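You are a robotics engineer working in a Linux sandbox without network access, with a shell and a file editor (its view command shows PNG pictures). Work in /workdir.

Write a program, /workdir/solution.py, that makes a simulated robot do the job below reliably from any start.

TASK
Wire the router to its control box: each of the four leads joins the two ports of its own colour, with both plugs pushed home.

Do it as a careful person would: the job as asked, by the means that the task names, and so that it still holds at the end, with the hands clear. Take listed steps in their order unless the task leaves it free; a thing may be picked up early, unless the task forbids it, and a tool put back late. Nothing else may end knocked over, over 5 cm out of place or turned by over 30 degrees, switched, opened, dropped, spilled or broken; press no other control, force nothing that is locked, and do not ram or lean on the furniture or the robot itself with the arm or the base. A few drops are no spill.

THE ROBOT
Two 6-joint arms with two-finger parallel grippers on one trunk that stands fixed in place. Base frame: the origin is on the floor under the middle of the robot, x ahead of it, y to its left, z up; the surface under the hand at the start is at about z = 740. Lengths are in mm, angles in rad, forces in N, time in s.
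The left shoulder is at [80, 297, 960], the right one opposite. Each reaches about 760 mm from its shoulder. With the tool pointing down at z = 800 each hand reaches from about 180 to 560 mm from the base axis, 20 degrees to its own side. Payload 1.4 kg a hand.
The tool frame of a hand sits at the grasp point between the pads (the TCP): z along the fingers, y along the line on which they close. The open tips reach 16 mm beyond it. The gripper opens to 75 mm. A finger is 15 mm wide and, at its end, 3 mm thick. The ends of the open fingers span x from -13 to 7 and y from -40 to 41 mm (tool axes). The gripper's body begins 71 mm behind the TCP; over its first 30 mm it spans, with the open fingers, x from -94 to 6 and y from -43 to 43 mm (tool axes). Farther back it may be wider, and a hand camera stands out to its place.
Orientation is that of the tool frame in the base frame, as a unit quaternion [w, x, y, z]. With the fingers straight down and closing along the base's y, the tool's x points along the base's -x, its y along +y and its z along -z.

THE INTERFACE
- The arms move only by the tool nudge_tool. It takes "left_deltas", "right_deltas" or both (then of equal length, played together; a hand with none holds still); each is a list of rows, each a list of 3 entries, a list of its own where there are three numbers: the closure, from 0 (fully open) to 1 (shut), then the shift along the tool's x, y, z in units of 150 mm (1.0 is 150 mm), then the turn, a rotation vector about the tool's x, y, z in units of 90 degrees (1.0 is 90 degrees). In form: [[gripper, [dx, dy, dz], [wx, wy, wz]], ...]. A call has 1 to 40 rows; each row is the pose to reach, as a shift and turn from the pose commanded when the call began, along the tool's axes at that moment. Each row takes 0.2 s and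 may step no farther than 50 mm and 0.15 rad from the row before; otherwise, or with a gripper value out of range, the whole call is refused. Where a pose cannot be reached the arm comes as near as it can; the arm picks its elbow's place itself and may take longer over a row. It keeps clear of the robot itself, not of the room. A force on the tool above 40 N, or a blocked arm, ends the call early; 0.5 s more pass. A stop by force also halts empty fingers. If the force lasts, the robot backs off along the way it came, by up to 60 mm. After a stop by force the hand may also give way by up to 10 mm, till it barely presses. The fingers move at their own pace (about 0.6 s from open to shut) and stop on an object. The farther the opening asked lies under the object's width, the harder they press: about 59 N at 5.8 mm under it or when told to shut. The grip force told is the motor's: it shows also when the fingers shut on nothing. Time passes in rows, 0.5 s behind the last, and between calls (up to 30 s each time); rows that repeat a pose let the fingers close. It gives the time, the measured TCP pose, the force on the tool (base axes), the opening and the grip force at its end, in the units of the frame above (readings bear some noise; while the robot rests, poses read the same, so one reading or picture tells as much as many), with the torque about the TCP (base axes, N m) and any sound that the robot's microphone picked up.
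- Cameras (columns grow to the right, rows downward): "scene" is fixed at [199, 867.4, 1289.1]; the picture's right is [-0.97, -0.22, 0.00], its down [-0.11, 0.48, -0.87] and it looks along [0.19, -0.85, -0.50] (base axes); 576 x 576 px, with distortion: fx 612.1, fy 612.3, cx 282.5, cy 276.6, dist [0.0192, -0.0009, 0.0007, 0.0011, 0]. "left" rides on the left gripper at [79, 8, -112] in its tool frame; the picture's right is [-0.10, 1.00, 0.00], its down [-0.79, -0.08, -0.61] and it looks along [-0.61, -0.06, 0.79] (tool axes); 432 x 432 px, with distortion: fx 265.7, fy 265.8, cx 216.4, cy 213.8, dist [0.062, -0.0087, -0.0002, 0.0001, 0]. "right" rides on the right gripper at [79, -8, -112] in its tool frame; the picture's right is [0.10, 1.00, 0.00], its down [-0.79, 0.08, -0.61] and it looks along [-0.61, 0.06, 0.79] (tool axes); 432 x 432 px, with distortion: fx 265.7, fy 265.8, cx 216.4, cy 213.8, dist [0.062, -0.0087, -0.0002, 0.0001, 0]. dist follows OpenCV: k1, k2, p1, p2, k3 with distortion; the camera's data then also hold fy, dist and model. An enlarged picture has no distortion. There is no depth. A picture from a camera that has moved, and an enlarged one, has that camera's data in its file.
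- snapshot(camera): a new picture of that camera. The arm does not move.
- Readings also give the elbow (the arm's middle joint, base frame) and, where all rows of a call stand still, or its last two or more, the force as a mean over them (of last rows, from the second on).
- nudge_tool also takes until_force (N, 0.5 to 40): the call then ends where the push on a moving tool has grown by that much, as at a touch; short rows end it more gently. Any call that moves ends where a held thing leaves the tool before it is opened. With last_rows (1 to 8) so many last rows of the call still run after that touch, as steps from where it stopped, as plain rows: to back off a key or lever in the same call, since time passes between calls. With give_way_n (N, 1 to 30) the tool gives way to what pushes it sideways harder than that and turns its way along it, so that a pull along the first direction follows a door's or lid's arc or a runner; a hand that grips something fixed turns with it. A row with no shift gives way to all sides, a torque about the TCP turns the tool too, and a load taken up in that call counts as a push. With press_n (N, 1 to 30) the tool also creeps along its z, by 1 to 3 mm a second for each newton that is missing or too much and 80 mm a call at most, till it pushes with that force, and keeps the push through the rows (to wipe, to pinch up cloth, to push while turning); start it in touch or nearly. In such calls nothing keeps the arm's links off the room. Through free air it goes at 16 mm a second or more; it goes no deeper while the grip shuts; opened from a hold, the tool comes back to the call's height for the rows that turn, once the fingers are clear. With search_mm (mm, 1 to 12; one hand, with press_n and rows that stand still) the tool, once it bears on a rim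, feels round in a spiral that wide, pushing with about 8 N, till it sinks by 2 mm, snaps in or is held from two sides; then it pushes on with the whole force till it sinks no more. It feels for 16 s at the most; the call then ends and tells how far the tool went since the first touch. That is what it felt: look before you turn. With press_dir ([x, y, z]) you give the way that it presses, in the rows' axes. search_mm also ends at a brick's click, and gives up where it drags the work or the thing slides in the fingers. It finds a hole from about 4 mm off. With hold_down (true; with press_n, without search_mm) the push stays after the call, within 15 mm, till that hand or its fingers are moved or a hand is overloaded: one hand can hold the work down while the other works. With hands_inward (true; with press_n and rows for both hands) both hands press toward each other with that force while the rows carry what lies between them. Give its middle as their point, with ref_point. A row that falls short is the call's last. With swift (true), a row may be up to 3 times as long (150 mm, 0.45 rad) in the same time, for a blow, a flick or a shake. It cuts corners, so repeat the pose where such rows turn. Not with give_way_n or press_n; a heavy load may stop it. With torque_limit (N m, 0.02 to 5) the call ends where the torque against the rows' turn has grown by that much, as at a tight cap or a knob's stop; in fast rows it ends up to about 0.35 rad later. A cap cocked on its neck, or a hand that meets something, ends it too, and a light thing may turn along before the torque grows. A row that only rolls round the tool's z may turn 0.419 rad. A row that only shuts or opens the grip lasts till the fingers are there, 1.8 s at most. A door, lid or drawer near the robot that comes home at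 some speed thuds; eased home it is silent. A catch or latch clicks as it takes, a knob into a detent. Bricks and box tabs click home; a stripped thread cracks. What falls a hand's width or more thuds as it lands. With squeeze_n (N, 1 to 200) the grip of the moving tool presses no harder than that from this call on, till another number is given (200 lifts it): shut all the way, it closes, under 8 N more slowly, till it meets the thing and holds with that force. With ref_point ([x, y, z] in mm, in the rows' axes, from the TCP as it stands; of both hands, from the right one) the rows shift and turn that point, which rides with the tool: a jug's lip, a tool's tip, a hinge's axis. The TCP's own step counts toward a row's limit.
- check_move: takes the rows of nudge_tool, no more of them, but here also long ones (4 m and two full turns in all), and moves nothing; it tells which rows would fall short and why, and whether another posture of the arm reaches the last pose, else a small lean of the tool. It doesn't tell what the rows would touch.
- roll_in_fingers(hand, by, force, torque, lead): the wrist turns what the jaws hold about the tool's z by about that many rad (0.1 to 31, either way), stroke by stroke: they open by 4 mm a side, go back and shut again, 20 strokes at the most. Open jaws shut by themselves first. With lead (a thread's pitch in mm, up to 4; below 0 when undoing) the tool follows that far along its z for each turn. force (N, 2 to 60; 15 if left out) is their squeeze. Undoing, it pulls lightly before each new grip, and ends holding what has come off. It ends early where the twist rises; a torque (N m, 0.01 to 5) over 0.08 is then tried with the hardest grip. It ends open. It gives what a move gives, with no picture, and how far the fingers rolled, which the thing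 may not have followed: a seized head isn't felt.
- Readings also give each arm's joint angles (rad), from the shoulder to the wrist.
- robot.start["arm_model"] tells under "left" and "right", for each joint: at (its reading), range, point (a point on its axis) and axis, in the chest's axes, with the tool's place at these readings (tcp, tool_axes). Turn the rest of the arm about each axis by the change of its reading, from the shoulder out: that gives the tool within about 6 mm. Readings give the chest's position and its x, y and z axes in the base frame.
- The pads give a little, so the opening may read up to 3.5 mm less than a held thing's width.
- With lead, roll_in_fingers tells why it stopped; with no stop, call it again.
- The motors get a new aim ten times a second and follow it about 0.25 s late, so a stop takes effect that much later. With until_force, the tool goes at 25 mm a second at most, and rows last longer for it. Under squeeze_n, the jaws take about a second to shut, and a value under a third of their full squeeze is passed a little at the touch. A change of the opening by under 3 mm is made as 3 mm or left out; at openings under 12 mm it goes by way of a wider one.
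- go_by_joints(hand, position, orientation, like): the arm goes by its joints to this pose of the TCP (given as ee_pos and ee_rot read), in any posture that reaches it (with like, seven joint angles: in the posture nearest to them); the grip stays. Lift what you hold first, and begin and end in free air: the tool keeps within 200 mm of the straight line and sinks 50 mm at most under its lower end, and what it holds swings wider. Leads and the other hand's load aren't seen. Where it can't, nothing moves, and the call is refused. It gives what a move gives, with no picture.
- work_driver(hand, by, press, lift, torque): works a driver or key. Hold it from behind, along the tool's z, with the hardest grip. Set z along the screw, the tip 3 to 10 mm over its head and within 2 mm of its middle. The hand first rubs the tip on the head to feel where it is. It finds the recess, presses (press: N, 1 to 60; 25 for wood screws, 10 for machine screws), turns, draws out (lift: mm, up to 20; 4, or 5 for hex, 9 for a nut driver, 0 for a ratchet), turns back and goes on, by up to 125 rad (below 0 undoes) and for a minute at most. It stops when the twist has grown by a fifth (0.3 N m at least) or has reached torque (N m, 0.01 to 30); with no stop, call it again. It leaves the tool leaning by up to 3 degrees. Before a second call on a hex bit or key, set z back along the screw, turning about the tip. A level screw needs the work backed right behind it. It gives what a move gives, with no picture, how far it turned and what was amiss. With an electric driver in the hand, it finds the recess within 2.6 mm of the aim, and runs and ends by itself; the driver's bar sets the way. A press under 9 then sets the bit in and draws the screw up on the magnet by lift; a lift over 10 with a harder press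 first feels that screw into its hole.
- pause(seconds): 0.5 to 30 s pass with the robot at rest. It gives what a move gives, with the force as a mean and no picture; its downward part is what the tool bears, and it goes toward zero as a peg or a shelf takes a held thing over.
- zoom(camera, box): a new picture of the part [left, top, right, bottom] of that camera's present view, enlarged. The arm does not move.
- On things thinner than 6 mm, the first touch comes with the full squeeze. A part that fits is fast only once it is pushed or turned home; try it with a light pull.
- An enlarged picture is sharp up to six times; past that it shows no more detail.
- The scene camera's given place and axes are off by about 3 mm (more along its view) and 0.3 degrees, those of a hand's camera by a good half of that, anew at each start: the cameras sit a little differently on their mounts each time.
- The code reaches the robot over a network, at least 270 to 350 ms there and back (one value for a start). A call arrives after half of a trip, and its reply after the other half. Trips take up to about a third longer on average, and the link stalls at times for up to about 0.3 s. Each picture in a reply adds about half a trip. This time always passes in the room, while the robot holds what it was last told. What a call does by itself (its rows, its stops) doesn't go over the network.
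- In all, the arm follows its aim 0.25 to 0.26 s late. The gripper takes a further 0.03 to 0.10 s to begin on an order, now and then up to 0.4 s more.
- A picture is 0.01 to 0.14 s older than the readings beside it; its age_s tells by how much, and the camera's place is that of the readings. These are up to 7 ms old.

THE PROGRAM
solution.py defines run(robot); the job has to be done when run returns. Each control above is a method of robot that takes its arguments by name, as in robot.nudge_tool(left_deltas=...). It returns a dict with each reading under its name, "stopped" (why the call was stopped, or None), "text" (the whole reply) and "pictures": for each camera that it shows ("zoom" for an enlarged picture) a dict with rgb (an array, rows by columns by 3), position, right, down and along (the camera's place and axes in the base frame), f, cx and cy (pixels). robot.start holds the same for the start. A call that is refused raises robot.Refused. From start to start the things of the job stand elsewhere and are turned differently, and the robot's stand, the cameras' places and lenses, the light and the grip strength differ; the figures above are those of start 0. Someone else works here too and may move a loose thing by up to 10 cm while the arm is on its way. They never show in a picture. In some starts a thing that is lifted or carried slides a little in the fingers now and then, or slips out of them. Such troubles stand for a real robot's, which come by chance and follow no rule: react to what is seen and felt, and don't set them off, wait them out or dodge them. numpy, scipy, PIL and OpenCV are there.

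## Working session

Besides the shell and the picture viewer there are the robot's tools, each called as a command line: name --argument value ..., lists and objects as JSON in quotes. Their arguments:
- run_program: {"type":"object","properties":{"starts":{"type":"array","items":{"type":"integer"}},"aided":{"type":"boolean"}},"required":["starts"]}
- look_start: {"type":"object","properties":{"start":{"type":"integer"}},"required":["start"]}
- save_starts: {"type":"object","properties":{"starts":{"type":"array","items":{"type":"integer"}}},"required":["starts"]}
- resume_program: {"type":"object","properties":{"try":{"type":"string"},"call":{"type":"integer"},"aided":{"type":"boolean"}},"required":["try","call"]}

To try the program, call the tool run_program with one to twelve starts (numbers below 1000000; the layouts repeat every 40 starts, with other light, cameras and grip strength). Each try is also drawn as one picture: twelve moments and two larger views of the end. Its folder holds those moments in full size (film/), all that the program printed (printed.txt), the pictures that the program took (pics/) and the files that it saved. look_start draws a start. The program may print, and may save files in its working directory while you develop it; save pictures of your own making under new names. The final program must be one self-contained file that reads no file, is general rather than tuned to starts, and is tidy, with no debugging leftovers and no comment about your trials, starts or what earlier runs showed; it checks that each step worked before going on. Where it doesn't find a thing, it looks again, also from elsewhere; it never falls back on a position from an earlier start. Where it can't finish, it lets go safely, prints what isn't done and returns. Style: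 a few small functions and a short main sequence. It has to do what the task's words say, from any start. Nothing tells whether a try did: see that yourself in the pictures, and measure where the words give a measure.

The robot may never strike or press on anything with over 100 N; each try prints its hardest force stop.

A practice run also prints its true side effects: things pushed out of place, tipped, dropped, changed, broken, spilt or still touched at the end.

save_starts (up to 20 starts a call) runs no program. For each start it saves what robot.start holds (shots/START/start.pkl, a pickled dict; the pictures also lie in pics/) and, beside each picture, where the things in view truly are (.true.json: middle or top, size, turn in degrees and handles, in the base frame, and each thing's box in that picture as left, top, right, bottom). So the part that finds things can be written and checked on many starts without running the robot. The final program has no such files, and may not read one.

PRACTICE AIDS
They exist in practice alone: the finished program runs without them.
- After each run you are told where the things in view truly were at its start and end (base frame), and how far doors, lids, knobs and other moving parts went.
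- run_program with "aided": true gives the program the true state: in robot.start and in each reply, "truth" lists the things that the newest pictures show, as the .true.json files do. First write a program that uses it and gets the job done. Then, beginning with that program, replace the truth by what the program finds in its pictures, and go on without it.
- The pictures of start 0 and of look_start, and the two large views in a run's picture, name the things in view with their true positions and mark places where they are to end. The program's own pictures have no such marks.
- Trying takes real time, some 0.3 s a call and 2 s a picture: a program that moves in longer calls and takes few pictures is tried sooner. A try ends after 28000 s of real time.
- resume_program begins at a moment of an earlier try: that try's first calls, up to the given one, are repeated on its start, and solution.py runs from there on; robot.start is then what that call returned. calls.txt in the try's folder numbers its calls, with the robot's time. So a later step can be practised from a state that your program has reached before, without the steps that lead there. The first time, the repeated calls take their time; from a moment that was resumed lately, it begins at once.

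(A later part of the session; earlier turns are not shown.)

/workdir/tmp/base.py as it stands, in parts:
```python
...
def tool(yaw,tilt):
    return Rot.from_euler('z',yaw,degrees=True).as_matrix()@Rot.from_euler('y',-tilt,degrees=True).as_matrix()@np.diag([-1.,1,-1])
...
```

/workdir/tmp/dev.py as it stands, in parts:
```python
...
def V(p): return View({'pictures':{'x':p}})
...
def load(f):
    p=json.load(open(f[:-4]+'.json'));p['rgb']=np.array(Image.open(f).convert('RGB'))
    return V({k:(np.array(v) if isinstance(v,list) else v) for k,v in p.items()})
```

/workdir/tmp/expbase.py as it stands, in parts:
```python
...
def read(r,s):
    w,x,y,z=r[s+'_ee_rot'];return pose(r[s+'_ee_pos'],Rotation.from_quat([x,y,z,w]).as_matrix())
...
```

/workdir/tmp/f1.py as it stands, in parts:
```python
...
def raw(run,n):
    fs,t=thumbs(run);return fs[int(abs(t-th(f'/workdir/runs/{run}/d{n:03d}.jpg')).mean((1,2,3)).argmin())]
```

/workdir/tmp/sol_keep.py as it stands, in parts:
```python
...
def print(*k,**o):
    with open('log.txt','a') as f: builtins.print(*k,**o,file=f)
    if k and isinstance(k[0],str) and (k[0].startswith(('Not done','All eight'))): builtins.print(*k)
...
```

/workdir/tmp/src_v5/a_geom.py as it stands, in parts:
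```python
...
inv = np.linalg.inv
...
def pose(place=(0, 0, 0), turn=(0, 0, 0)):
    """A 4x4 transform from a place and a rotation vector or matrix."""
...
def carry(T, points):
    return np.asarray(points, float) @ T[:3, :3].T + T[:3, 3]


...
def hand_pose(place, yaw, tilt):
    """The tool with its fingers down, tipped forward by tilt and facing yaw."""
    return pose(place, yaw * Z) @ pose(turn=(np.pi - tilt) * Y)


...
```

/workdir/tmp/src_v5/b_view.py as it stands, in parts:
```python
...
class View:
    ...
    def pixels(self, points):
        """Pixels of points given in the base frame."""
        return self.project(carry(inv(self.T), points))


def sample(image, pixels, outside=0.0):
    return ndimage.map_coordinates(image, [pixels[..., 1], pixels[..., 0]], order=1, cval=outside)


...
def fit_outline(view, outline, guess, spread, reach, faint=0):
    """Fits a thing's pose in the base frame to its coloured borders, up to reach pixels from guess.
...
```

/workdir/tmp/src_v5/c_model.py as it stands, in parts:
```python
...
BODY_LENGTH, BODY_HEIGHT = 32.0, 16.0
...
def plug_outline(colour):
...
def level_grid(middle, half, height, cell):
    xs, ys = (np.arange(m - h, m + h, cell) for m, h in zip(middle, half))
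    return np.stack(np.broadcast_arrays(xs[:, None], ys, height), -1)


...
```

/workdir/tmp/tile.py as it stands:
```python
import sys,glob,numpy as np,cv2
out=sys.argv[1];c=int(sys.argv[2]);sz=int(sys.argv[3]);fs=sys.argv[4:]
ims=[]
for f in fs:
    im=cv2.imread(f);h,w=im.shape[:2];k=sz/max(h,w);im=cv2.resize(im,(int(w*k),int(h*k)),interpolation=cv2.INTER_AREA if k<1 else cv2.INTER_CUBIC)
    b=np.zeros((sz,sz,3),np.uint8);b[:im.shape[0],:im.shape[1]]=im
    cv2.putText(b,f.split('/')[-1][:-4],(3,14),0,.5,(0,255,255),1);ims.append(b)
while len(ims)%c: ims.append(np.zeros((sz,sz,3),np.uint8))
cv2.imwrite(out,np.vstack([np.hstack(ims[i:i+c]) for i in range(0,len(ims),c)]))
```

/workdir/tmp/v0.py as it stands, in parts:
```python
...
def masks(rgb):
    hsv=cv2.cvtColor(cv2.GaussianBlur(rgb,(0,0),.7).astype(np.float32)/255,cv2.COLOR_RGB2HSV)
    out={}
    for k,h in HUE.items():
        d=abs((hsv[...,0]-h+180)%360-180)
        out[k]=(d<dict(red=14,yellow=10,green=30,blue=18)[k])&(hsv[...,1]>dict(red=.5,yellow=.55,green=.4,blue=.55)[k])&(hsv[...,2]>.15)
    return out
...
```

```bash
cd /workdir && cat src/g_job.py
```

```text
# ---------------------------------------------------------------- plugging in

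class Insertion:
    """A plug on its way into a port, both followed in the hand's pictures.

    held is the plug's pose in the tool's frame, T the panel's as the arm sees it from where it stands.
    """

    def __init__(self, arm, panel, colour):
        self.arm, self.panel, self.colour = arm, panel, colour
        self.held, self.T, self.length, self.entered = inv(GRASP), panel.T, PIN_LENGTH[colour], False

    def port(self):
        return self.T @ self.panel.place(self.colour)

    def tip(self):
        return self.arm.T @ self.held @ pose(self.length * X)

    def goal(self, tip):
        """The tool's pose that puts the pin's tip there in the port's frame."""
        return self.port() @ pose(tip - self.length * X) @ inv(self.held)

    def outline(self, view, T):
        """The held plug's outline. The pad on the camera's side hides a little of it."""
        parts, half = plug_outline(self.colour)(view, T), self.arm.width / 2
        body = parts[0][1]
        covered = (carry(inv(self.arm.T) @ T, body)[:, 0] < 3) & (body[:, 1] * self.arm.camera[1, 3] > 0)
        body[covered, 1] = body[covered, 1].clip(-half, half)
        return parts

    def fit_held(self, view, reach, slid=0):
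        guess, spread = self.arm.T @ self.held @ pose(slid * X), [4, 1.5, 4, 0.02, 0.1, 0.02]
        T, share = fit_outline(view, self.outline, guess, spread, reach, reach)
        return inv(self.arm.T) @ T, share - (reach + abs(slid)) / 400

    def see_plug(self, view=None):
        """Measures how the plug sits in the fingers, unless the given picture shows it unmoved."""
        if not self.arm.holds(self.colour):
            raise Setback("the plug has left the fingers")
        if view:
            held, share = self.fit_held(view, 4)
            draw(view, self.outline, self.arm.T @ held, 'both', True, over=True)  #D
            ends = [self.length * X, -BODY_LENGTH * X]
            if share > 0.55 and abs(carry(held, ends) - carry(self.held, ends)).max() < 1:
                return
        view = self.arm.look(plug_corners(self.arm.T @ self.held), 12)
        held, share = best_fit(self.fit_held(view, *start) for start in ((6, 0), (6, 4), (6, -4), (16, 0), (40, 0)))
        draw(view, self.outline, self.arm.T @ held, 'held', True); print('held', round(share, 2), show(GRASP @ held))  #D
        if share < 0.3:
            raise Setback("the plug is not clearly seen in the fingers")
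        self.held = held

    def see_panel(self, afresh=False):
        if afresh:
            view = self.arm.look()
            self.T = aim_at_panel(view, self.panel, self.T)
        else:
            inward = -np.sign(self.panel.place(self.colour)[1, 3]) * 20
            view = self.arm.look(carry(self.port(), corners((0, inward - 70, -15), (0, inward + 70, 23))))
        self.T, share = best_fit(fit_outline(view, self.panel.outline, self.T @ pose(y * Y), [10, 10, 10, 0.1, 0.1, 0.1], reach)
                                 for y, reach in ((0, 10), (0, 40), (8, 16), (-8, 16)))
        draw(view, self.panel.outline, self.T, 'port', keep=True); self.share = share  #D
        if share < 0.15:
            raise Setback("the panel is not clearly seen")
        return view

    def look(self):
        """The pin's tip in the port's frame. Notes whether it is in the hole."""
        self.see_plug(self.see_panel())
        tip = (inv(self.port()) @ self.tip())[:3, 3]
        self.entered = tip[0] > 2.5 and norm(tip[1:]) < 1.4
        say(self.arm, 'tip', show(inv(self.port()) @ self.tip()), '%.2f' % self.share)  #D
        return tip

    def check_hold(self):
        """Makes sure that the plug can go in as it is held. Gives the room that the fingers will have to the box."""
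        home = self.panel.port(self.colour) @ inv(self.held)
        room = clearance(carry(home, hand_points(BODY_WIDTH[self.colour])), [self.panel])
        if room < 0 or not self.arm.reaches(home):
            raise Setback("the plug sits badly in the fingers")
        return room

    def bring(self):
        """Carries the plug high, so that its cable clears the others, and lowers it toward its port."""
        self.see_plug()
        self.check_hold()
        if not self.arm.travel(self.goal((-45, 0, 110)), speed=20):
            raise Setback("the way to the port was cut short")
        self.arm.sync()
        self.see_panel(afresh=True)
        self.see_plug()
        self.check_hold()
        self.arm.travel(self.goal((-28, 0, 40)), speed=15)

    def withdraw(self):
        """Draws the plug back and up, if it is before its port."""
        if norm(gap(self.tip(), self.port())[:3]) < 60:
            self.arm.travel(self.goal((-30, 0, 0)), self.goal((-40, 0, 70)), speed=12)

    def retake(self):
        """Takes hold of a plug that sits in its port but is not home."""
        depth = (self.length - self.panel.gaps.pop(self.colour)) * X
        self.arm.rise(self.goal(depth + (-45, 0, 110)))
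        self.see_panel(afresh=True)
        self.arm.opening = 30
        for height in (50, 26):
            self.arm.travel(self.goal(depth + height * Z), speed=height / 2)
            self.see_panel()
        for height in (17, 9, 0):
            self.arm.adjust(self.tip(), self.port() @ pose(depth + height * Z), gain=1)
        self.see_panel()
        self.arm.settle(self.held, self.goal(depth) @ self.held, 1.8)
        self.arm.grip(0)
        self.see_plug()

    def enter(self, offset):
        """Feeds the pin into the hole, always moving forward. False if it has missed."""
        self.arm.travel(self.goal(offset - 20 * X), speed=10)
        for _ in range(10):
            tip = self.look()
            miss = norm((tip - offset)[1:])
            if self.entered or tip[0] > 0 and miss < 0.6:
                break
            depth = 3 if miss < 0.6 and tip[0] > -5 else min(tip[0] + max(1.5, -tip[0] / 2), 3)
            self.arm.adjust(self.tip(), self.port() @ pose(offset + depth * X))
        for force in (8, 12):
            if not self.entered:
                print('   force', force)  #D
                self.arm.adjust(self.tip(), self.port() @ pose(offset + 3 * X), force)
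                self.look()
        return self.entered

    def find_hole(self):
        """Tries the hole's middle first, then a little to each side."""
        for offset in np.array([(0, 0, 0), (0, 0, 0), (0, 0, 1.2), (0, 0, -1.2), (0, 1.2, 0), (0, -1.2, 0)]):
            if self.enter(offset):
                return
            self.arm.relax()
            self.arm.travel(self.goal(offset - 38 * X), speed=10)
            self.arm.sync()
        raise Setback("the pin does not find the hole")

    def push(self):
        """Pushes ever harder until the plug snaps home, or is seen at home under a hard push."""
        self.check_hold()
        tip = (inv(self.port()) @ self.tip())[:3, 3]
        for force in (10, 19, 25, 30, 34):
            print('   force', force)  #D
            self.arm.adjust(self.tip(), self.port() @ pose(tip + np.clip(self.length - tip[0], 0, 4) * X), force, 0.8)
            snapped, tip = "snap" in self.arm.heard, self.look()
            if snapped and tip[0] > self.length - 3 or force >= 25 and tip[0] > self.length - 0.3:
                self.entered = True
                if self.check_hold() < 4:
                    raise Setback("the box may have stopped the fingers short")
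                self.panel.gaps[self.colour] = 0.0
                return
            if not self.entered and tip[0] < 4:
                break
        raise Setback("the plug does not go home")


# ---------------------------------------------------------------- the job

def reseat(arms, panel, colour):
    """Pushes home a plug that sits in its port."""
    arm = plugging_arm(arms, panel, colour, panel.arm)
    insertion = Insertion(take_turn(arms, arm), panel, colour)
    try:
        insertion.retake()
        insertion.push()
    finally:
        arm.relax()
        let_go(arm)


def fetch_and_plug(arms, panels, panel, colour, plug, view, room):
    """Takes a lying plug and plugs it in. Failing that, lays it where it is easier to take."""
    port = panel.port(colour)
    arm = take_turn(arms, choose_arm(arms, colour, plug, port, panels))
    plugger, insertion = plugging_arm(arms, panel, colour, arm), Insertion(arm, panel, colour)
    try:
        pick(arm, colour, plug, panels, room)
        if arm is not plugger:
            raise Setback("only the other arm reaches the port")
        insertion.bring()
        insertion.find_hole()
        insertion.push()
    finally:
        arm.relax()
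        if arm.is_laden() and not insertion.entered:
            insertion.withdraw()
            put_down(arm, insertion.held, resting_place({arm, plugger}, view, colour, plug, port, panels))
        let_go(arm)


def connect(arms, panels, panel, colour):
    """Tries until a port has its plug, keeping more or less room (mm) to the boxes each time."""
    for arm in arms:
        arm.tried = []
    for room in (7, 7, 10, 4, 13):
        print('=====', colour, panel.arm.side, room)  #D
        try:
            plug, view = find_plug(arms, panels, panel, colour)
            if plug is None:
                reseat(arms, panel, colour)
            else:
                fetch_and_plug(arms, panels, panel, colour, plug, view, room)
            return
        except (Setback, panel.arm.robot.Refused) as reason:
            print(f"{colour} plug, {panel.arm.side} box: {reason}")


def wire(arms, panels):
    """Plugs lead after lead, then checks all ports and goes over those that are not home. Gives what is left."""
    ports = pending = list(itertools.product(lead_order(arms, panels), panels))
    for limit in HOME_GAPS:
        for colour, panel in pending:
            connect(arms, panels, panel, colour)
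        for panel in panels:
            survey(arms, panel)
        pending = [(colour, panel) for colour, panel in ports if panel.gaps.get(colour, np.inf) > limit]
        if not pending:
            break
    return [f"{colour} plug at the {panel.arm.side} box" for colour, panel in pending]


def run(robot):
    arms = [Arm(robot, "left"), Arm(robot, "right")]
    try:
        for arm in arms:
            arm.sync()
        undone = wire(arms, find_panels(arms))
    except (Setback, robot.Refused) as reason:
        undone = [f"the wiring, as {reason}"]
    for arm in arms:
        arm.park()
    print("Not done: " + "; ".join(undone) if undone else "All eight plugs are home.")
```

```bash
cd /workdir && ls runs | tail -15; cat tmp/log.sh; cat tmp/brief.sh; grep -n "=====\|plug,\|STOP\|way\|costs\|shut\|put down\|held" runs/026_start22/log.txt | cut -c1-200 | head -150
```

```text
023_start23
024_start23
025_start22
026_start0
026_start19
026_start2
026_start22
026_start23
026_start28
026_start29
026_start30
026_start31
026_start32
026_start34
026_start35
sed -e 's/stopped in row \([0-9]*\) ([a-z]* hand): the arm was blocked[^;]*; the commanded pose is now the measured one/BLK\1/' $1/log.txt | grep -v -e levelled -e 'STOP.*BLK' | awk '/^   force/{printf "\nf%s ",$2;p=1;next}{printf "%s%s",p?"":"\n",$0;p=0}' | cut -c1-170
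for d in "$@"; do echo "## $d"; sh tmp/log.sh $d | awk '/^=====/{printf "\n%s %s:",$2,$3;n=0;next} /^way/{printf " way %s %s",$2,$NF=="True"?"":"loose"; next} / shut /{printf " w%s",$(NF);next} /put down/{printf " PUT";next} /box: /{sub(/.*box: /,"");printf " !%s!",$0;next} /^f[0-9]/{printf " %s%s",$1,/snap|click/?"s":"";next} /STOP/{printf " STOP";next} /PANEL|REFUSED/{printf " %s",$0} /^(All|Not)/{printf "\n%s",$0} END{print ""}' | sed 's/ f8//g; s/ f10 f19/ f19/g'; done
4:===== blue left 7
9:costs {'left': 1, 'right': 'x'}
11:way 1.0 (0.0 0.0 0.3 | 0.0 0.0 0.0) 33 True
17:67s l shut  F [-7. -2.  2.] w 17.3  
18:[11] held 0.86 (0.3 0.1 0.3 | -1.3 -1.3 -0.6)
19:[12] [13] held 0.87 (-0.3 0.2 0.5 | -1.5 -1.0 -0.1)
32:===== blue right 7
35:costs {'left': 11, 'right': 9}
37:way 9.0 (-0.1 2.1 0.3 | 0.0 0.0 7.5) 36 True
43:149s r shut  F [-0. -0.  3.] w 17.0  
44:[28] held 0.74 (0.9 0.3 -2.5 | 0.5 -0.3 -1.2)
45:[29] [30] held 0.65 (0.5 0.3 -2.4 | 0.5 -0.1 -1.1)
46:[31] [32] held 0.64 (-0.7 0.3 -1.9 | 0.3 0.9 -0.5)
59:===== green left 7
62:costs {'left': 1, 'right': 'x'}
64:way 1.0 (0.0 0.0 0.3 | 0.0 0.0 0.0) 31 True
70:233s l shut  F [-1. -0.  6.] w 15.3  
71:[47] held 0.56 (-0.5 -0.1 -1.3 | 0.1 -0.3 -0.3)
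72:240s l STOP [] F [-1. -0.  2.] w 2.0 stopped in row 13 (left hand): the force on the tool passed its limit at 40 N (the readings are from after the stop); the commanded pose is now the measured one
73:green plug, left box: the way to the port was cut short
74:===== green left 7
80:costs {'left': 34, 'right': 'x'}
82:way 34.0 (0.0 2.2 4.1 | -22.0 0.0 0.0) 30 False
88:282s l shut  F [-3. -1.  6.] w 16.7  
89:293s l put down (496.7 341.0 748.0 | 0.0 0.0 58.9) F [-1. -0.  7.] w 14.6  
90:green plug, left box: the plug needs a better place for a firm grasp
91:===== green left 10
94:costs {'left': 1, 'right': 'x'}
96:way 17.0 (0.0 3.8 0.3 | 0.0 0.0 0.0) 24 True
102:330s l shut  F [-2.  1.  3.] w 15.0  
103:[60] held 0.66 (0.5 0.2 -1.9 | 0.4 -1.2 -0.2)
104:[61] [62] held 0.71 (1.8 0.3 -2.2 | 0.6 -2.4 0.4)
115:369s l STOP [] F [-0. -1. -0.] w 15.0 stopped in row 8 (left hand): the arm was blocked; the commanded pose is now the measured one snap
117:===== green right 7
120:costs {'left': 56, 'right': 31}
122:way 31.0 (-2.1 8.0 0.3 | 0.0 0.0 30.0) 42 True
128:410s r shut  F [-4. -2.  2.] w 15.0  
129:[77] held 0.71 (3.2 0.5 -1.1 | 0.6 0.0 0.2)
130:[78] [79] held 0.72 (3.5 0.5 -1.3 | 0.5 -0.0 -0.0)
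137:[85] [86] held 0.73 (3.9 0.6 -1.3 | 0.6 -0.6 0.1)
143:===== red left 7
146:costs {'left': 1, 'right': 'x'}
148:way 1.0 (0.0 0.0 0.3 | 0.0 0.0 0.0) 31 True
154:490s l shut  F [-2. -1.  3.] w 15.0  
155:[94] held 0.76 (0.0 0.4 0.1 | -0.0 0.5 0.5)
156:[95] [96] held 0.75 (-0.3 0.5 0.3 | 0.0 0.6 0.8)
170:534s l STOP [] F [-1. -1.  1.] w 15.0 stopped in row 7 (left hand): the arm was blocked; the commanded pose is now the measured one snap
172:===== red right 7
175:costs {'left': 11, 'right': 24}
177:way 1.0 (0.0 0.0 0.3 | 0.0 0.0 0.0) 31 True
183:585s l shut  F [ 2. -2.  3.] w 15.0  
184:[113] held 0.78 (-0.2 0.2 1.0 | 0.2 1.3 -0.7)
185:[114] [115] held 0.74 (-0.3 0.1 0.9 | 0.0 1.6 -0.9)
192:[122] [123] held 0.77 (-0.1 0.2 0.9 | 0.1 1.3 -0.4)
199:[127] [128] held 0.77 (0.1 0.3 0.9 | 0.1 1.0 -0.3)
203:===== yellow left 7
206:costs {'left': 1, 'right': 'x'}
208:way 1.0 (0.0 0.0 0.3 | 0.0 0.0 0.0) 31 True
214:674s l shut  F [-0. -1.  2.] w 15.0  
215:[135] held 0.82 (-0.5 0.3 1.0 | -0.8 0.1 -0.1)
216:[136] [137] held 0.81 (-0.6 0.4 1.0 | -0.3 0.4 0.3)
231:===== yellow right 7
234:costs {'left': 56, 'right': 31}
236:way 31.0 (-2.1 8.0 0.3 | 0.0 0.0 30.0) 42 True
242:762s r shut  F [-1. -3.  3.] w 15.0  
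243:[154] held 0.78 (4.6 0.5 -0.2 | 0.7 -1.0 -0.1)
244:[155] [156] held 0.65 (5.1 0.5 -0.4 | 0.8 -1.2 -0.1)
261:===== blue left 7
264:costs {'left': 44, 'right': 'x'}
266:way 44.0 (-3.3 -9.7 0.3 | 0.0 0.0 -37.5) 46 True
272:874s l shut  F [0. 1. 2.] w 17.0  
273:[176] held 0.24 (-6.2 0.4 1.7 | -0.3 -1.4 -0.0)
274:888s l put down (467.4 373.2 748.0 | 0.0 0.0 37.5) F [0. 1. 2.] w 17.0  
275:blue plug, left box: the plug is not clearly seen in the fingers
276:===== blue left 7
279:costs {'left': 1, 'right': 'x'}
281:way 1.0 (0.0 0.0 0.3 | 0.0 0.0 0.0) 33 True
287:925s l shut  F [-3. -0.  2.] w 17.0  
288:[182] held 0.27 (3.2 0.4 -0.1 | -0.0 -1.1 0.7)
289:935s l put down (500.7 380.2 748.0 | 0.0 0.0 28.5) F [-2.  0. 10.] w 17.0  
290:blue plug, left box: the plug is not clearly seen in the fingers
291:===== blue left 10
294:costs {'left': 16, 'right': 'x'}
296:way 16.0 (-0.5 -4.1 0.3 | 0.0 0.0 -15.0) 38 True
302:976s l shut  F [-1.  0.  4.] w 17.0  
303:[188] held 0.56 (-1.9 0.3 0.6 | 0.1 -0.9 -0.3)
304:[189] [190] held 0.65 (-2.1 0.3 -3.4 | 0.2 7.8 -0.3)
314:1010s l STOP [] F [-1. -0.  2.] w 17.0 stopped in row 7 (left hand): the arm was blocked; the commanded pose is now the measured one 
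317:1015s l STOP [] F [ 1.  0. -2.] w 17.0 stopped in row 14 (left hand): the arm was blocked; the commanded pose is now the measured one snap
322:===== yellow left 7
325:costs {'left': 54, 'right': 'x'}
327:way 54.0 (0.0 3.7 3.5 | -22.0 0.0 0.0) 27 False
333:1077s l shut  F [-2. -0.  5.] w 15.3  
334:1091s l put down (478.0 312.7 748.0 | 0.0 0.0 14.9) F [-2. -0.  7.] w 15.0  
335:yellow plug, left box: the plug needs a better place for a firm grasp
336:===== yellow left 7
339:costs {'left': 1, 'right': 'x'}
341:way 1.0 (0.0 0.0 0.3 | 0.0 0.0 0.0) 31 True
347:1127s l shut  F [-1. -2.  4.] w 15.0  
348:[212] held 0.73 (-0.4 0.5 -0.9 | 0.4 -0.8 0.8)
349:[213] [214] held 0.73 (0.1 0.4 -1.2 | 0.7 -0.9 0.7)
```

```bash
cd /workdir && sed -n '59,82p;225,270p;305,330p' runs/026_start22/log.txt | cut -c1-220; ls runs/026_start22 | head -5; ls runs/026_start22/pics | head; grep -n "" runs/026_start22/calls.txt | sed -n '120,160p' | cut -c1-140
```

```text
===== green left 7
[42] blue 0.45 -0.3; panel blue 0.97 (541.6 299.9 785.0 | -0.0 -0.1 -0.1)
[43] plug green 0.85 (456.3 350.4 745.4 | -0.3 -0.7 82.8)
costs {'left': 1, 'right': 'x'}
[44] plug green 1.0 (450.7 347.0 739.4 | -0.5 0.9 83.2)
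way 1.0 (0.0 0.0 0.3 | 0.0 0.0 0.0) 31 True
[45] plug green 1.0 (452.4 351.7 742.1 | -0.6 1.2 83.4)
[46] plug green 1.0 (452.1 352.7 742.5 | -0.7 1.6 83.2)
228s l down 17 [ 0.7 -0.5 -0.3 -0.2  0.3 -0.1] F [ 1. -1.  3.] w 31.3  
229s l down 9 [ 1.  -1.8  1.  -0.7 -0.1 -0.2] F [ 0. -2.  3.] w 31.3  
230s l down 0 [-0.8 -0.1 -1.  -0.1 -0.3 -0.1] F [ 0. -0.  2.] w 31.3  
233s l shut  F [-1. -0.  6.] w 15.3  
[47] held 0.56 (-0.5 -0.1 -1.3 | 0.1 -0.3 -0.3)
240s l STOP [] F [-1. -0.  2.] w 2.0 stopped in row 13 (left hand): the force on the tool passed its limit at 40 N (the readings are from after the stop); the commanded pose is now the measured one pop, thud
green plug, left box: the way to the port was cut short
===== green left 7
250s l SYNC moved [ 0.8  4.3  5.1  0.2 -0.6 -0.9] [ -8.9   3.6 -18.3  13.7 -12.6 -21.9] F [-3. -3. -5.] w 75.1  
[48] panel blue 0.97 (542.4 304.5 785.0 | 0.0 -0.2 0.8)
[49] plug green 0.17 (524.5 346.1 743.7 | 0.1 0.5 72.1)
[50] panel blue 0.66 (543.1 303.5 785.0 | 0.0 -0.3 0.3)
[51] plug green 0.82 (533.4 340.1 745.0 | 0.8 -1.0 58.9)
costs {'left': 34, 'right': 'x'}
[52] plug green 1.0 (534.2 334.1 745.3 | -1.2 0.6 57.3)
way 34.0 (0.0 2.2 4.1 | -22.0 0.0 0.0) 30 False
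   force 8
[146] 712s l tip (4.3 0.2 -0.2 | -0.7 0.2 -0.5) 0.55 F [-17.  -0.   2.] w 15.0  
   force 10
[147] 714s l tip (5.9 0.2 -0.2 | -0.8 0.4 -0.6) 0.55 F [-21.  -0.   2.] w 15.0  
   force 19
[148] 718s l tip (10.9 0.2 -0.2 | -1.4 0.0 -0.2) 0.59 F [-30.  -2.   0.] w 15.0  snap
===== yellow right 7
[149] red 0.42 -0.5; green 0.50 -0.0; blue 0.57 -0.1; panel red 0.92 (540.0 -46.0 785.0 | 0.0 0.6 -3.6)
[150] plug yellow 1.0 (338.5 -117.8 748.1 | -0.8 -0.1 -91.0)
costs {'left': 56, 'right': 31}
[151] plug yellow 1.0 (339.3 -110.3 744.3 | -0.7 0.7 -91.3)
way 31.0 (-2.1 8.0 0.3 | 0.0 0.0 30.0) 42 True
[152] plug yellow 1.0 (341.5 -108.6 744.8 | -0.6 0.7 -91.3)
[153] plug yellow 0.98 (340.7 -107.4 744.9 | -1.1 0.5 -91.2)
755s r down 17 [-1.2  1.7  0.5 -0.2 -0.  -0.3] F [-1. -0.  3.] w 41.5  
757s r down 9 [ 1.5 -0.8 -0.8 -0.6 -0.5 -0.3] F [ 0. -0.  3.] w 41.5  
758s r down 0 [-0.7  1.1  1.4 -0.1 -0.   0.2] F [ 0. -0.  2.] w 41.5  
762s r shut  F [-1. -3.  3.] w 15.0  
[154] held 0.78 (4.6 0.5 -0.2 | 0.7 -1.0 -0.1)
[155] [156] held 0.65 (5.1 0.5 -0.4 | 0.8 -1.2 -0.1)
[157] 777s r tip (-27.1 4.9 -6.0 | 0.0 0.6 -0.9) 0.26 F [-0.  2.  3.] w 15.0  
[158] 780s r tip (-13.3 -2.9 -3.3 | 0.6 -1.3 1.3) 0.30 F [-0.  0.  3.] w 15.0  
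[159] 782s r tip (-5.6 1.3 1.7 | 0.7 -1.1 1.2) 0.30 F [-8. -2.  2.] w 15.0  
[160] 785s r tip (-5.2 1.0 -0.2 | 0.4 -0.1 0.5) 0.29 F [-8. -2.  0.] w 15.0  
[161] 788s r tip (-3.4 1.7 -0.3 | 0.7 -0.0 0.2) 0.30 F [-7. -3.  2.] w 15.0  
[162] 790s r tip (-2.1 1.8 -0.5 | 0.5 0.1 0.1) 0.31 F [-8. -2.  1.] w 15.0  
[163] 793s r tip (-1.3 0.7 -0.4 | 0.3 0.0 -0.0) 0.32 F [-7. -2.  1.] w 15.0  
[164] 795s r tip (0.4 -1.3 -0.4 | -0.0 -0.1 0.1) 0.32 F [-6. -1.  1.] w 15.0  
[165] 798s r tip (1.8 -0.5 0.4 | -0.2 -0.2 -0.3) 0.34 F [-9. -3.  0.] w 15.0  
[166] 800s r tip (3.1 -0.5 0.1 | -0.3 0.1 -0.2) 0.33 F [-9. -3.  0.] w 15.0  
   force 10
[167] 804s r tip (7.0 0.5 -0.6 | -0.2 -0.3 -0.6) 0.35 F [-16.  -2.  -0.] w 15.0  
   force 19
[168] 807s r tip (12.8 0.4 -0.6 | -0.2 -0.8 -0.4) 0.36 F [-28.  -3.  -2.] w 15.0  snap
[169] yellow 0.60 -0.1; red 0.61 -0.7; green 0.41 -0.2; panel blue 0.93 (541.3 300.6 785.0 | 0.0 -0.1 -0.0)
[170] yellow 0.55 -0.1; red 0.42 -0.3; green 0.62 0.1; blue 0.61 -0.2; panel red 0.9 (540.4 -45.9 785.0 | 0.0 0.5 -3.6)
===== blue left 7
[171] yellow 0.60 -0.3; red 0.66 -0.5; green 0.42 -0.1; panel blue 0.92 (541.4 298.9 785.0 | -0.0 -0.0 -0.2)
[172] plug blue 1.0 (509.3 351.3 746.4 | -3.0 0.2 37.5)
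costs {'left': 44, 'right': 'x'}
[173] plug blue 1.0 (511.3 349.3 747.1 | -4.7 0.2 37.6)
way 44.0 (-3.3 -9.7 0.3 | 0.0 0.0 -37.5) 46 True
[174] plug blue 0.99 (510.3 352.6 749.4 | -5.7 -0.1 37.8)
[175] plug blue 1.0 (509.8 353.6 749.0 | -5.8 -0.1 37.7)
867s l down 17 [ 4.1 -0.8 -0.9  0.1 -1.2  0.3] F [-4.  0. 10.] w 46.6  
868s l down 9 [-3.   3.4  6.   1.2  0.3  1. ] F [0. 1. 3.] w 46.6  pop
[191] 991s l tip (-17.8 -3.0 -3.2 | -0.3 0.8 0.5) 0.36 F [-6. -0.  2.] w 17.0  
[192] 993s l tip (-9.8 -1.5 -1.3 | 0.1 0.1 -0.0) 0.41 F [-6. -0.  2.] w 17.0  
[193] 996s l tip (-3.1 -0.3 2.2 | 0.4 -0.7 -0.2) 0.45 F [-5. -0.  2.] w 17.0  
[194] 998s l tip (-3.3 -0.5 -0.8 | 0.0 -0.2 0.4) 0.42 F [-6. -0.  2.] w 17.0  
[195] 1000s l tip (0.9 0.8 1.8 | 0.5 -0.9 0.1) 0.46 F [-6.  0.  2.] w 17.0  
[196] 1003s l tip (2.7 -0.3 -0.1 | 0.4 -0.5 0.3) 0.45 F [-7. -1.  2.] w 17.0  
   force 10
[197] 1006s l tip (7.8 -0.0 -0.0 | 0.4 -0.5 0.2) 0.47 F [-15.  -1.  -2.] w 17.0  
   force 19
1010s l STOP [] F [-1. -0.  2.] w 17.0 stopped in row 7 (left hand): the arm was blocked; the commanded pose is now the measured one 
[198] 1010s l tip (9.8 -0.0 -0.1 | 0.7 0.0 0.3) 0.49 F [-1. -0.  2.] w 17.0 stopped in row 7 (left hand): the arm was blocked; the commanded pose is now the measured one 
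   force 25
1015s l STOP [] F [ 1.  0. -2.] w 17.0 stopped in row 14 (left hand): the arm was blocked; the commanded pose is now the measured one snap
[199] 1015s l tip (13.6 -0.0 0.0 | 0.8 -0.5 0.3) 0.50 F [ 1.  0. -2.] w 17.0 stopped in row 14 (left hand): the arm was blocked; the commanded pose is now the measured one snap
1027s l SYNC moved [ 0.5 -1.7  4.2  0.5  0.2  0.1] [  4.    9.7 -19.6  19.1   7.1  10. ] F [-4.  2. -4.] w 27.9  
[200] red 0.50 -0.5; green 0.42 -0.0; blue 0.46 0.1; panel blue 0.92 (541.5 299.2 785.0 | -0.0 -0.1 -0.2)
[201] yellow 0.53 -0.3; red 0.44 0.1; green 0.62 0.0; blue 0.55 -0.3; panel red 0.9 (539.9 -44.6 785.0 | 0.0 0.6 -3.4)
===== yellow left 7
[202] red 0.52 -0.4; green 0.43 -0.1; blue 0.49 -0.0; panel blue 0.92 (541.5 299.7 785.0 | 0.0 -0.1 -0.1)
[203] plug yellow 1.0 (509.8 309.5 747.9 | 0.5 0.7 29.7)
costs {'left': 54, 'right': 'x'}
[204] plug yellow 0.82 (514.3 305.3 748.3 | -1.1 -0.4 29.5)
way 54.0 (0.0 3.7 3.5 | -22.0 0.0 0.0) 27 False
[205] plug yellow 0.8 (511.6 309.8 750.0 | -1.7 -0.1 29.5)
[206] plug yellow 0.79 (510.5 311.0 750.5 | -1.8 0.0 29.4)
1072s l down 17 [ 2.1 -0.5  0.2 -0.1 -0.3 -0. ] F [-1. -2.  2.] w 26.9  
calls.txt
d001.jpg
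d002.jpg
d003.jpg
d004.jpg
000_left.json
000_left.png
000_right.json
000_right.png
000_scene.json
000_scene.png
008_left.json
008_left.png
010_zoom.json
010_zoom.png
120:120 207.5 s go_by_joints
121:121 207.8 s snapshot
122:122 208.6 s zoom
123:123 211.2 s zoom
124:124 217.7 s nudge_tool
125:125 218.8 s go_by_joints
126:126 219.2 s zoom
127:127 222.1 s nudge_tool
128:128 222.4 s zoom
129:129 225.0 s nudge_tool
130:130 225.4 s zoom
131:131 227.5 s nudge_tool
132:132 228.9 s nudge_tool
133:133 230.5 s nudge_tool
134:134 232.6 s nudge_tool
135:135 235.1 s nudge_tool
136:136 235.6 s zoom
137:137 239.6 s nudge_tool
138:138 241.4 s nudge_tool
139:139 243.5 s nudge_tool
140:140 245.9 s nudge_tool
141:141 248.8 s nudge_tool
142:142 250.0 s go_by_joints
143:143 250.4 s snapshot
144:144 251.2 s zoom
145:145 253.6 s zoom
146:146 256.3 s nudge_tool
147:147 257.5 s go_by_joints
148:148 257.9 s snapshot
149:149 258.8 s zoom
150:150 261.0 s zoom
151:151 266.8 s nudge_tool
152:152 267.9 s go_by_joints
153:153 268.3 s zoom
154:154 271.4 s nudge_tool
155:155 271.8 s zoom
156:156 274.7 s nudge_tool
157:157 275.1 s zoom
158:158 277.4 s nudge_tool
159:159 278.9 s nudge_tool
160:160 280.4 s nudge_tool
```

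```bash
cd /workdir && python3 tmp/tile.py tmp/t.png 3 432 runs/026_start22/d04{3,4,5,6,7}.jpg runs/026_start22/pics/121_left.png
```

```text
[ WARN:0@0.028] global loadsave.cpp:275 findDecoder imread_('runs/026_start22/pics/121_left.png'): can't open/read file: check file path/integrity
Traceback (most recent call last):
  File "/workdir/tmp/tile.py", line 5, in <module>
    im=cv2.imread(f);h,w=im.shape[:2];k=sz/max(h,w);im=cv2.resize(im,(int(w*k),int(h*k)),interpolation=cv2.INTER_AREA if k<1 else cv2.INTER_CUBIC)
                         ^^^^^^^^
AttributeError: 'NoneType' object has no attribute 'shape'
```

View /workdir/tmp/t.png

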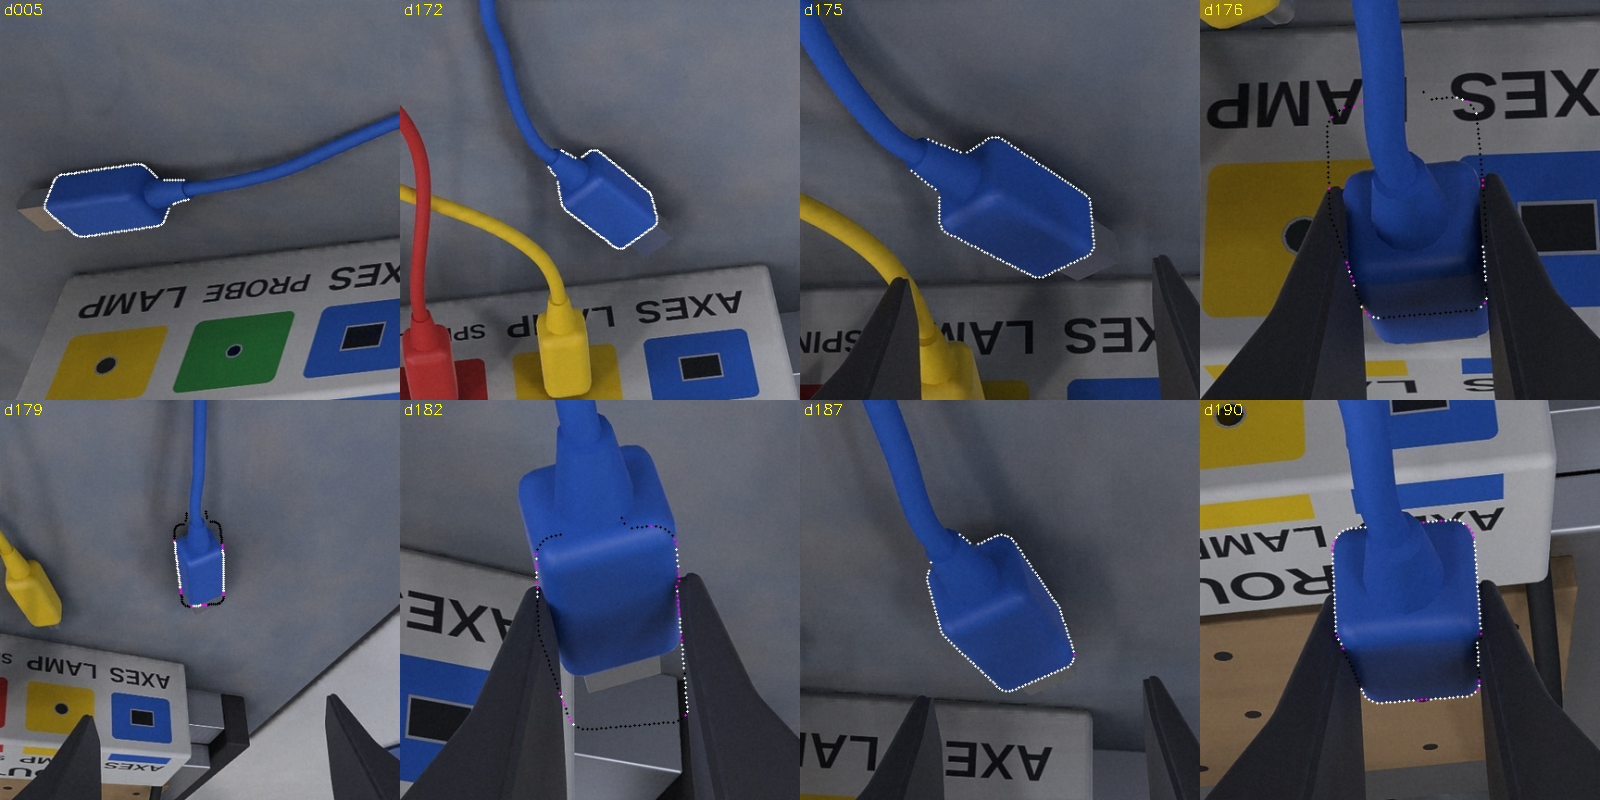

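```bash
cd /workdir && ls runs/026_start22/pics | grep png | sed -n '62,76p'; python3 tmp/tile.py tmp/t.png 3 432 runs/026_start22/d04{3,4,5,6,7,9}.jpg
```

```text
183_zoom.png
186_zoom.png
189_zoom.png
191_zoom.png
196_zoom.png
208_left.png
209_zoom.png
210_zoom.png
213_zoom.png
216_zoom.png
218_zoom.png
224_zoom.png
228_left.png
229_zoom.png
232_zoom.png
```

View /workdir/tmp/t.png

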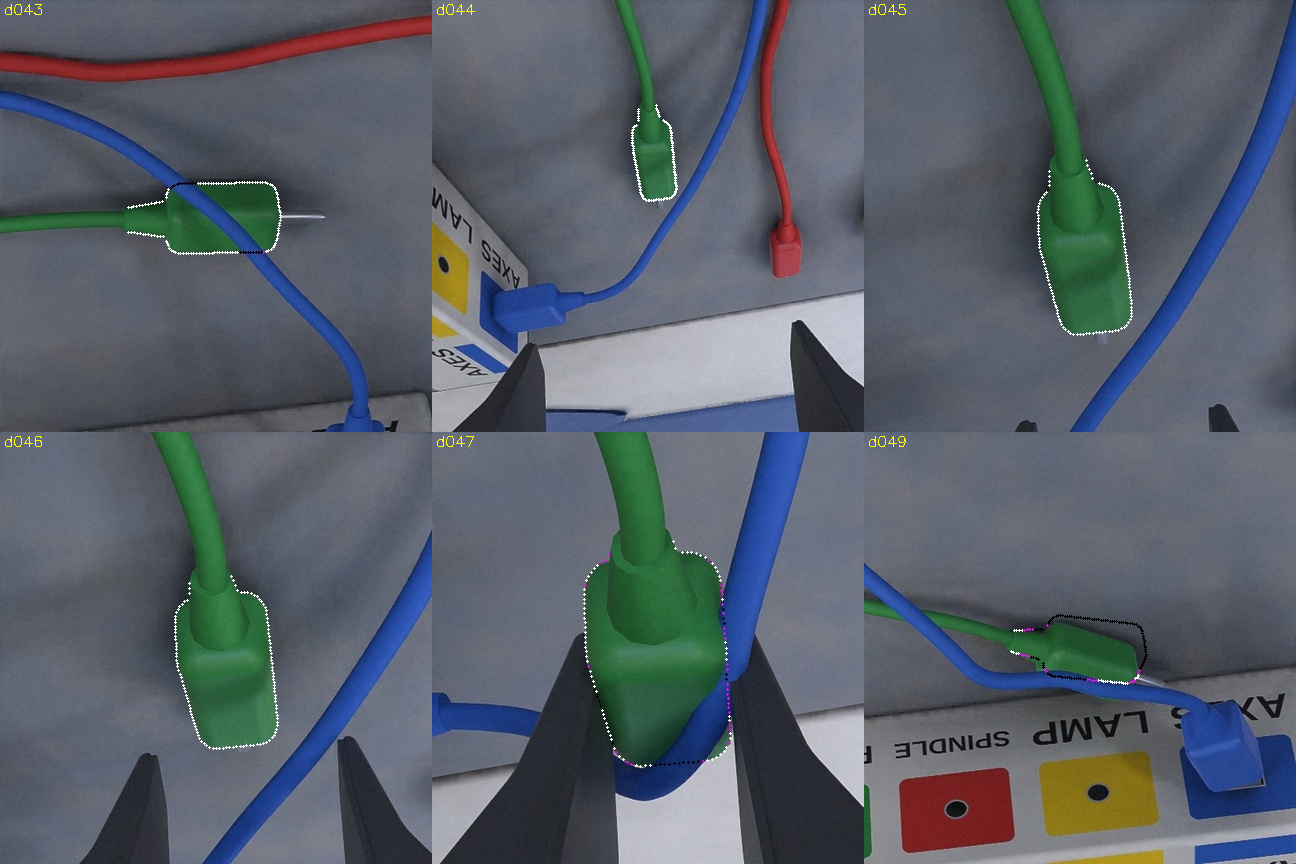

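```bash
cd /workdir && cat tmp/r7.py; cat tmp/f1.py; cat tmp/dev.py; cat tmp/exp.py; cat tmp/rep.py
```

```text
import re,glob,sys,collections
import numpy as np
rows=[]
for d in sorted(sum([glob.glob('runs/%s_*'%r) for r in sys.argv[1:]],[])):
    L=open(d+'/log.txt').read().split('\n'); e=None
    for l in L+['===== a b']:
        m=re.match(r'===== (\w+) (\w+)',l)
        if m:
            if e and e['held'] and 'sw' in e: rows.append(e)
            e=dict(d=d[5:],c=m.group(1),s=m.group(2),held=[])
        if not e: continue
        m=re.match(r'way \S+ \(.*\| (\S+) (\S+) (\S+)\)',l)
        if m: e['sw']=float(m.group(3))
        m=re.search(r'\[(\d+)\] held (\S+) \((\S+) (\S+) (\S+) \| (\S+) (\S+)',l)
        if m: e['held'].append(tuple(map(float,m.groups())))
        m=re.search(r' down 0 \[\s*(\S+)\s+(\S+)\s+(\S+)',l)
        if m: e['down']=tuple(map(float,m.groups()))
for sw in (0,7.5,15,22.5,30,37.5,45):
    r=[e for e in rows if abs(e['sw'])==sw]
    if r: print(sw,len(r),'first',np.percentile([e['held'][0][2] for e in r],[0,10,50,90,100]).round(1),'last',np.percentile([e['held'][-1][2] for e in r],[0,10,50,90,100]).round(1),'z',np.percentile([e['held'][-1][4] for e in r],[0,50,100]).round(1),'pitch',np.percentile([e['held'][-1][6] for e in r],[0,50,100]).round(1))
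by=collections.defaultdict(list)
for e in rows:
    if abs(e['sw'])<16: by[e['d'],e['s']].append(e['held'][0][2])
print('within arm sd',np.sqrt(np.mean([np.var(v,ddof=1) for v in by.values() if len(v)>1])),'between',np.std([np.mean(v) for v in by.values() if len(v)>1]))
exec(open('/workdir/tmp/dev.py').read())
import re,functools
def th(f): return cv2.resize(cv2.imread(f),(24,24),interpolation=cv2.INTER_AREA).astype(float)
@functools.lru_cache(None)
def thumbs(run):
    fs=sorted(glob.glob(f'/workdir/runs/{run}/pics/*.png'));return fs,np.array([th(f) for f in fs])
def raw(run,n):
    fs,t=thumbs(run);return fs[int(abs(t-th(f'/workdir/runs/{run}/d{n:03d}.jpg')).mean((1,2,3)).argmin())]
import glob,pickle,json,sys
from PIL import Image
for f in sorted(glob.glob('/workdir/src/[a-y]_*.py')): exec(compile(open(f).read(),f,'exec'))
np.set_printoptions(precision=2,suppress=True,linewidth=170)
DEG=np.array([1,1,1,57.296,57.296,57.296])
def V(p): return View({'pictures':{'x':p}})
def draw(view,outline,T,k=1,im=None,faint=False):
    im=cv2.resize(view.rgb.astype(np.uint8),None,fx=k,fy=k,interpolation=cv2.INTER_CUBIC) if im is None else im
    for c,p,n in outline(view,T):
        uv=view.pixels(carry(T,p));off=find_edges(view,c,uv,n,3,faint)
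        for u,o in zip(uv,off): cv2.circle(im,tuple(np.round((u+.5)*k-.5).astype(int)),1,(0,0,0) if np.isnan(o) else (255,255,255) if abs(o)<.8 else (255,0,255),-1)
    return im
def tile(ims,c,name='/workdir/tmp/t.png',sz=None):
    if sz: ims=[cv2.resize(i,(sz,int(sz*i.shape[0]/i.shape[1])),interpolation=cv2.INTER_AREA) for i in ims]
    ims=list(ims)
    while len(ims)%c: ims.append(0*ims[0])
    Image.fromarray(np.vstack([np.hstack(ims[i:i+c]) for i in range(0,len(ims),c)])).save(name)

SC=[]
def load(f):
    p=json.load(open(f[:-4]+'.json'));p['rgb']=np.array(Image.open(f).convert('RGB'))
    return V({k:(np.array(v) if isinstance(v,list) else v) for k,v in p.items()})


def run(robot):
    import pickle
    now=robot.start; robot.start=pickle.load(open('/workdir/shots/%d/start.pkl'%K,'rb'))
    arms = [Arm(robot, "left"), Arm(robot, "right")]
    for arm in arms: arm.take(now); arm.slacken()
    for arm in arms: arm.sync()
    undone = wire(arms, find_panels(arms))
    for arm in arms: arm.park()
    builtins.print(undone)
K=22
def rep(f,a,b):
    p='/workdir/src/'+f;s=open(p).read()
    assert s.count(a)==1,(f,s.count(a),a)
    open(p,'w').write(s.replace(a,b))
def cut(f,a,z,b):
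    p='/workdir/src/'+f;s=open(p).read()
    i=s.index(a);j=s.index(z,i+1) if z else len(s)
    open(p,'w').write(s[:i]+b+s[j:])
```

```bash
cd /workdir && cat > tmp/r8.py <<'E'
exec(open('/workdir/tmp/f1.py').read())
from multiprocessing import Pool
st=pickle.load(open('/workdir/shots/0/start.pkl','rb'))
CAM={}
for s in ('left','right'):
    w,x,y,z=st[s+'_ee_rot'];T=pose(st[s+'_ee_pos'],Rotation.from_quat([x,y,z,w]).as_matrix())
    CAM[s[0]]=inv(T)@V(st['pictures'][s]).T
GR=hand_pose((-24,0,12.5),0,np.radians(32))
def job(d):
    out=[];run=d.split('/')[-1];col=side=None;k=0
    for l in open(d+'/log.txt'):
        m=re.match(r'===== (\w+)',l)
        if m: col=m.group(1);k=0
        m=re.search(r'\d+s ([lr]) shut',l)
        if m: side=m.group(1)
        m=re.search(r'\[(\d+)\] held (\S+) \((\S+) (\S+) (\S+) \| (\S+) (\S+) (\S+)\)',l)
        if m and side:
            n=int(m.group(1));v=[float(x) for x in m.groups()[1:]];k+=1
            if k>2 or v[0]<0.3: continue
            view=load(raw(run,n));tool=view.T@inv(CAM[side])
            T=tool@inv(GR)@pose(v[1:4],Rotation.from_euler('xyz',v[4:],degrees=True).as_matrix())
            T,sh=fit_outline(view,plug_outline(col),T,[4,1.5,4,.02,.1,.02],6,6)
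            top=carry(T,level_grid((-18,0),(13,5),BODY_HEIGHT/2,1))
            out.append((max(sample(m,view.pixels(top)).mean() for c,m in view.masks.items() if c!=col),run,n,col,k,v[0]))
    return out
if __name__=='__main__':
    ds=sorted(sum([glob.glob('/workdir/runs/%s_*'%r) for r in sys.argv[1:]],[]))
    with Pool(8) as p: R=sorted(sum(p.map(job,ds),[]),reverse=True)
    print(len(R))
    for r in R[:16]: print('%.3f'%r[0],*r[1:])
E
nproc; time python3 tmp/r8.py 020 026
```

```text
2
403
0.538 026_start34 115 red 2 0.61
0.423 020_start22 45 green 2 0.52
0.401 026_start34 113 red 1 0.69
0.193 026_start22 47 green 1 0.56
0.184 020_start22 43 green 1 0.6
0.138 020_start17 132 yellow 2 0.72
0.052 020_start19 70 green 2 0.71
0.023 026_start19 65 green 2 0.81
0.005 020_start20 157 yellow 2 0.64
0.000 020_start6 67 green 2 0.66
0.000 026_start35 171 yellow 2 0.7
0.000 026_start35 169 yellow 1 0.57
0.000 026_start35 154 yellow 2 0.82
0.000 026_start35 152 yellow 1 0.69
0.000 026_start35 133 red 2 0.77
0.000 026_start35 131 red 1 0.69
real	0m41.210s
user	1m11.422s
sys	0m7.142s
```

```bash
cd /workdir && python3 tmp/tile.py tmp/t.png 4 400 runs/026_start34/d11{2,3,5}.jpg runs/020_start22/d045.jpg runs/020_start17/d13{0,2}.jpg runs/020_start19/d070.jpg runs/026_start19/d065.jpg; sh tmp/brief.sh runs/026_start34 runs/020_start22 runs/020_start17 runs/026_start35
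```

```text
## runs/026_start34

blue left: way 1.0  w17.0 f19s
blue right: way 3.0  w16.8 f19s
green left: way 17.0 loose w15.5 PUT !the plug needs a better place for a firm grasp!
green left: way 1.0  w14.8 f19s !the box may have stopped the fingers short!
green left: f19 f25 !the box may have stopped the fingers short!
green left: f19 f25
green right: way 9.0  w15.0 f19s
red left: way 8.0  w15.0 f19s
red right: way 1.0  w14.8 f19s
yellow left: way 1.0  w14.8 f19s
yellow right: way 16.0  w15.0 f19s
blue left: f19 f25
All eight plugs are home.
## runs/020_start22

blue left: way 1.0  w17.0 f19s
blue right: way 9.0  w17.0 f19s
green left: way 1.0  w15.0 f19
green right: way 24.0  w15.0 f19s
red left: way 1.0  w15.0 f19
red right: way 1.0  w15.0 f19s
yellow left: way 1.0  w15.0 f19s
yellow right: way 31.0  w15.0 f12 f12 f12 f19 f25
blue left: !the plug sits badly in the fingers!
blue left: !the plug sits badly in the fingers!
blue left: !the plug sits badly in the fingers!
blue left: !the plug sits badly in the fingers!
blue left: !the plug sits badly in the fingers!
blue left: !the plug sits badly in the fingers!
blue left: !the plug sits badly in the fingers!
blue left: !the plug sits badly in the fingers!
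blue left: !the plug sits badly in the fingers!
blue left: !the plug sits badly in the fingers!
Not done: blue plug at the left box
## runs/020_start17

blue left: way 1.0  w16.8 f19s
blue right: way 1.0  w16.8 f19s
green left: way 1.0  w14.7 f19s
green right: way 1.0  w14.7 f19s
red left: way 1.0  w14.7 f19s
red right: way 1.0  w14.7 f19s
yellow left: way 1.0  w15.0 f19s
yellow right: way 1.0  w15.0 f19s
All eight plugs are home.
## runs/026_start35

blue left: way 22.0 loose w17.3 PUT !the plug needs a better place for a firm grasp!
blue left: way 1.0  w17.2 f19s
blue right: way 9.0  w16.9 f19s
green left: way 6.0  w14.9 f19s
green right: way 1.0  w15.0 f19s
red left: way 1.0  !the fingers do not get down beside the plug!
red left: way 23.0  !the fingers do not get down beside the plug!
red left: way 26.0 loose w0.0 wplug
red left: way 41.0 loose w15.2 PUT !the plug needs a better place for a firm grasp!
red left: way 16.0  w14.9 f19s
red right: way 1.0  w14.9 f19s
yellow left: way 1.0  w14.8 f19s
yellow right: way 24.0  w14.8 f19s
All eight plugs are home.
```

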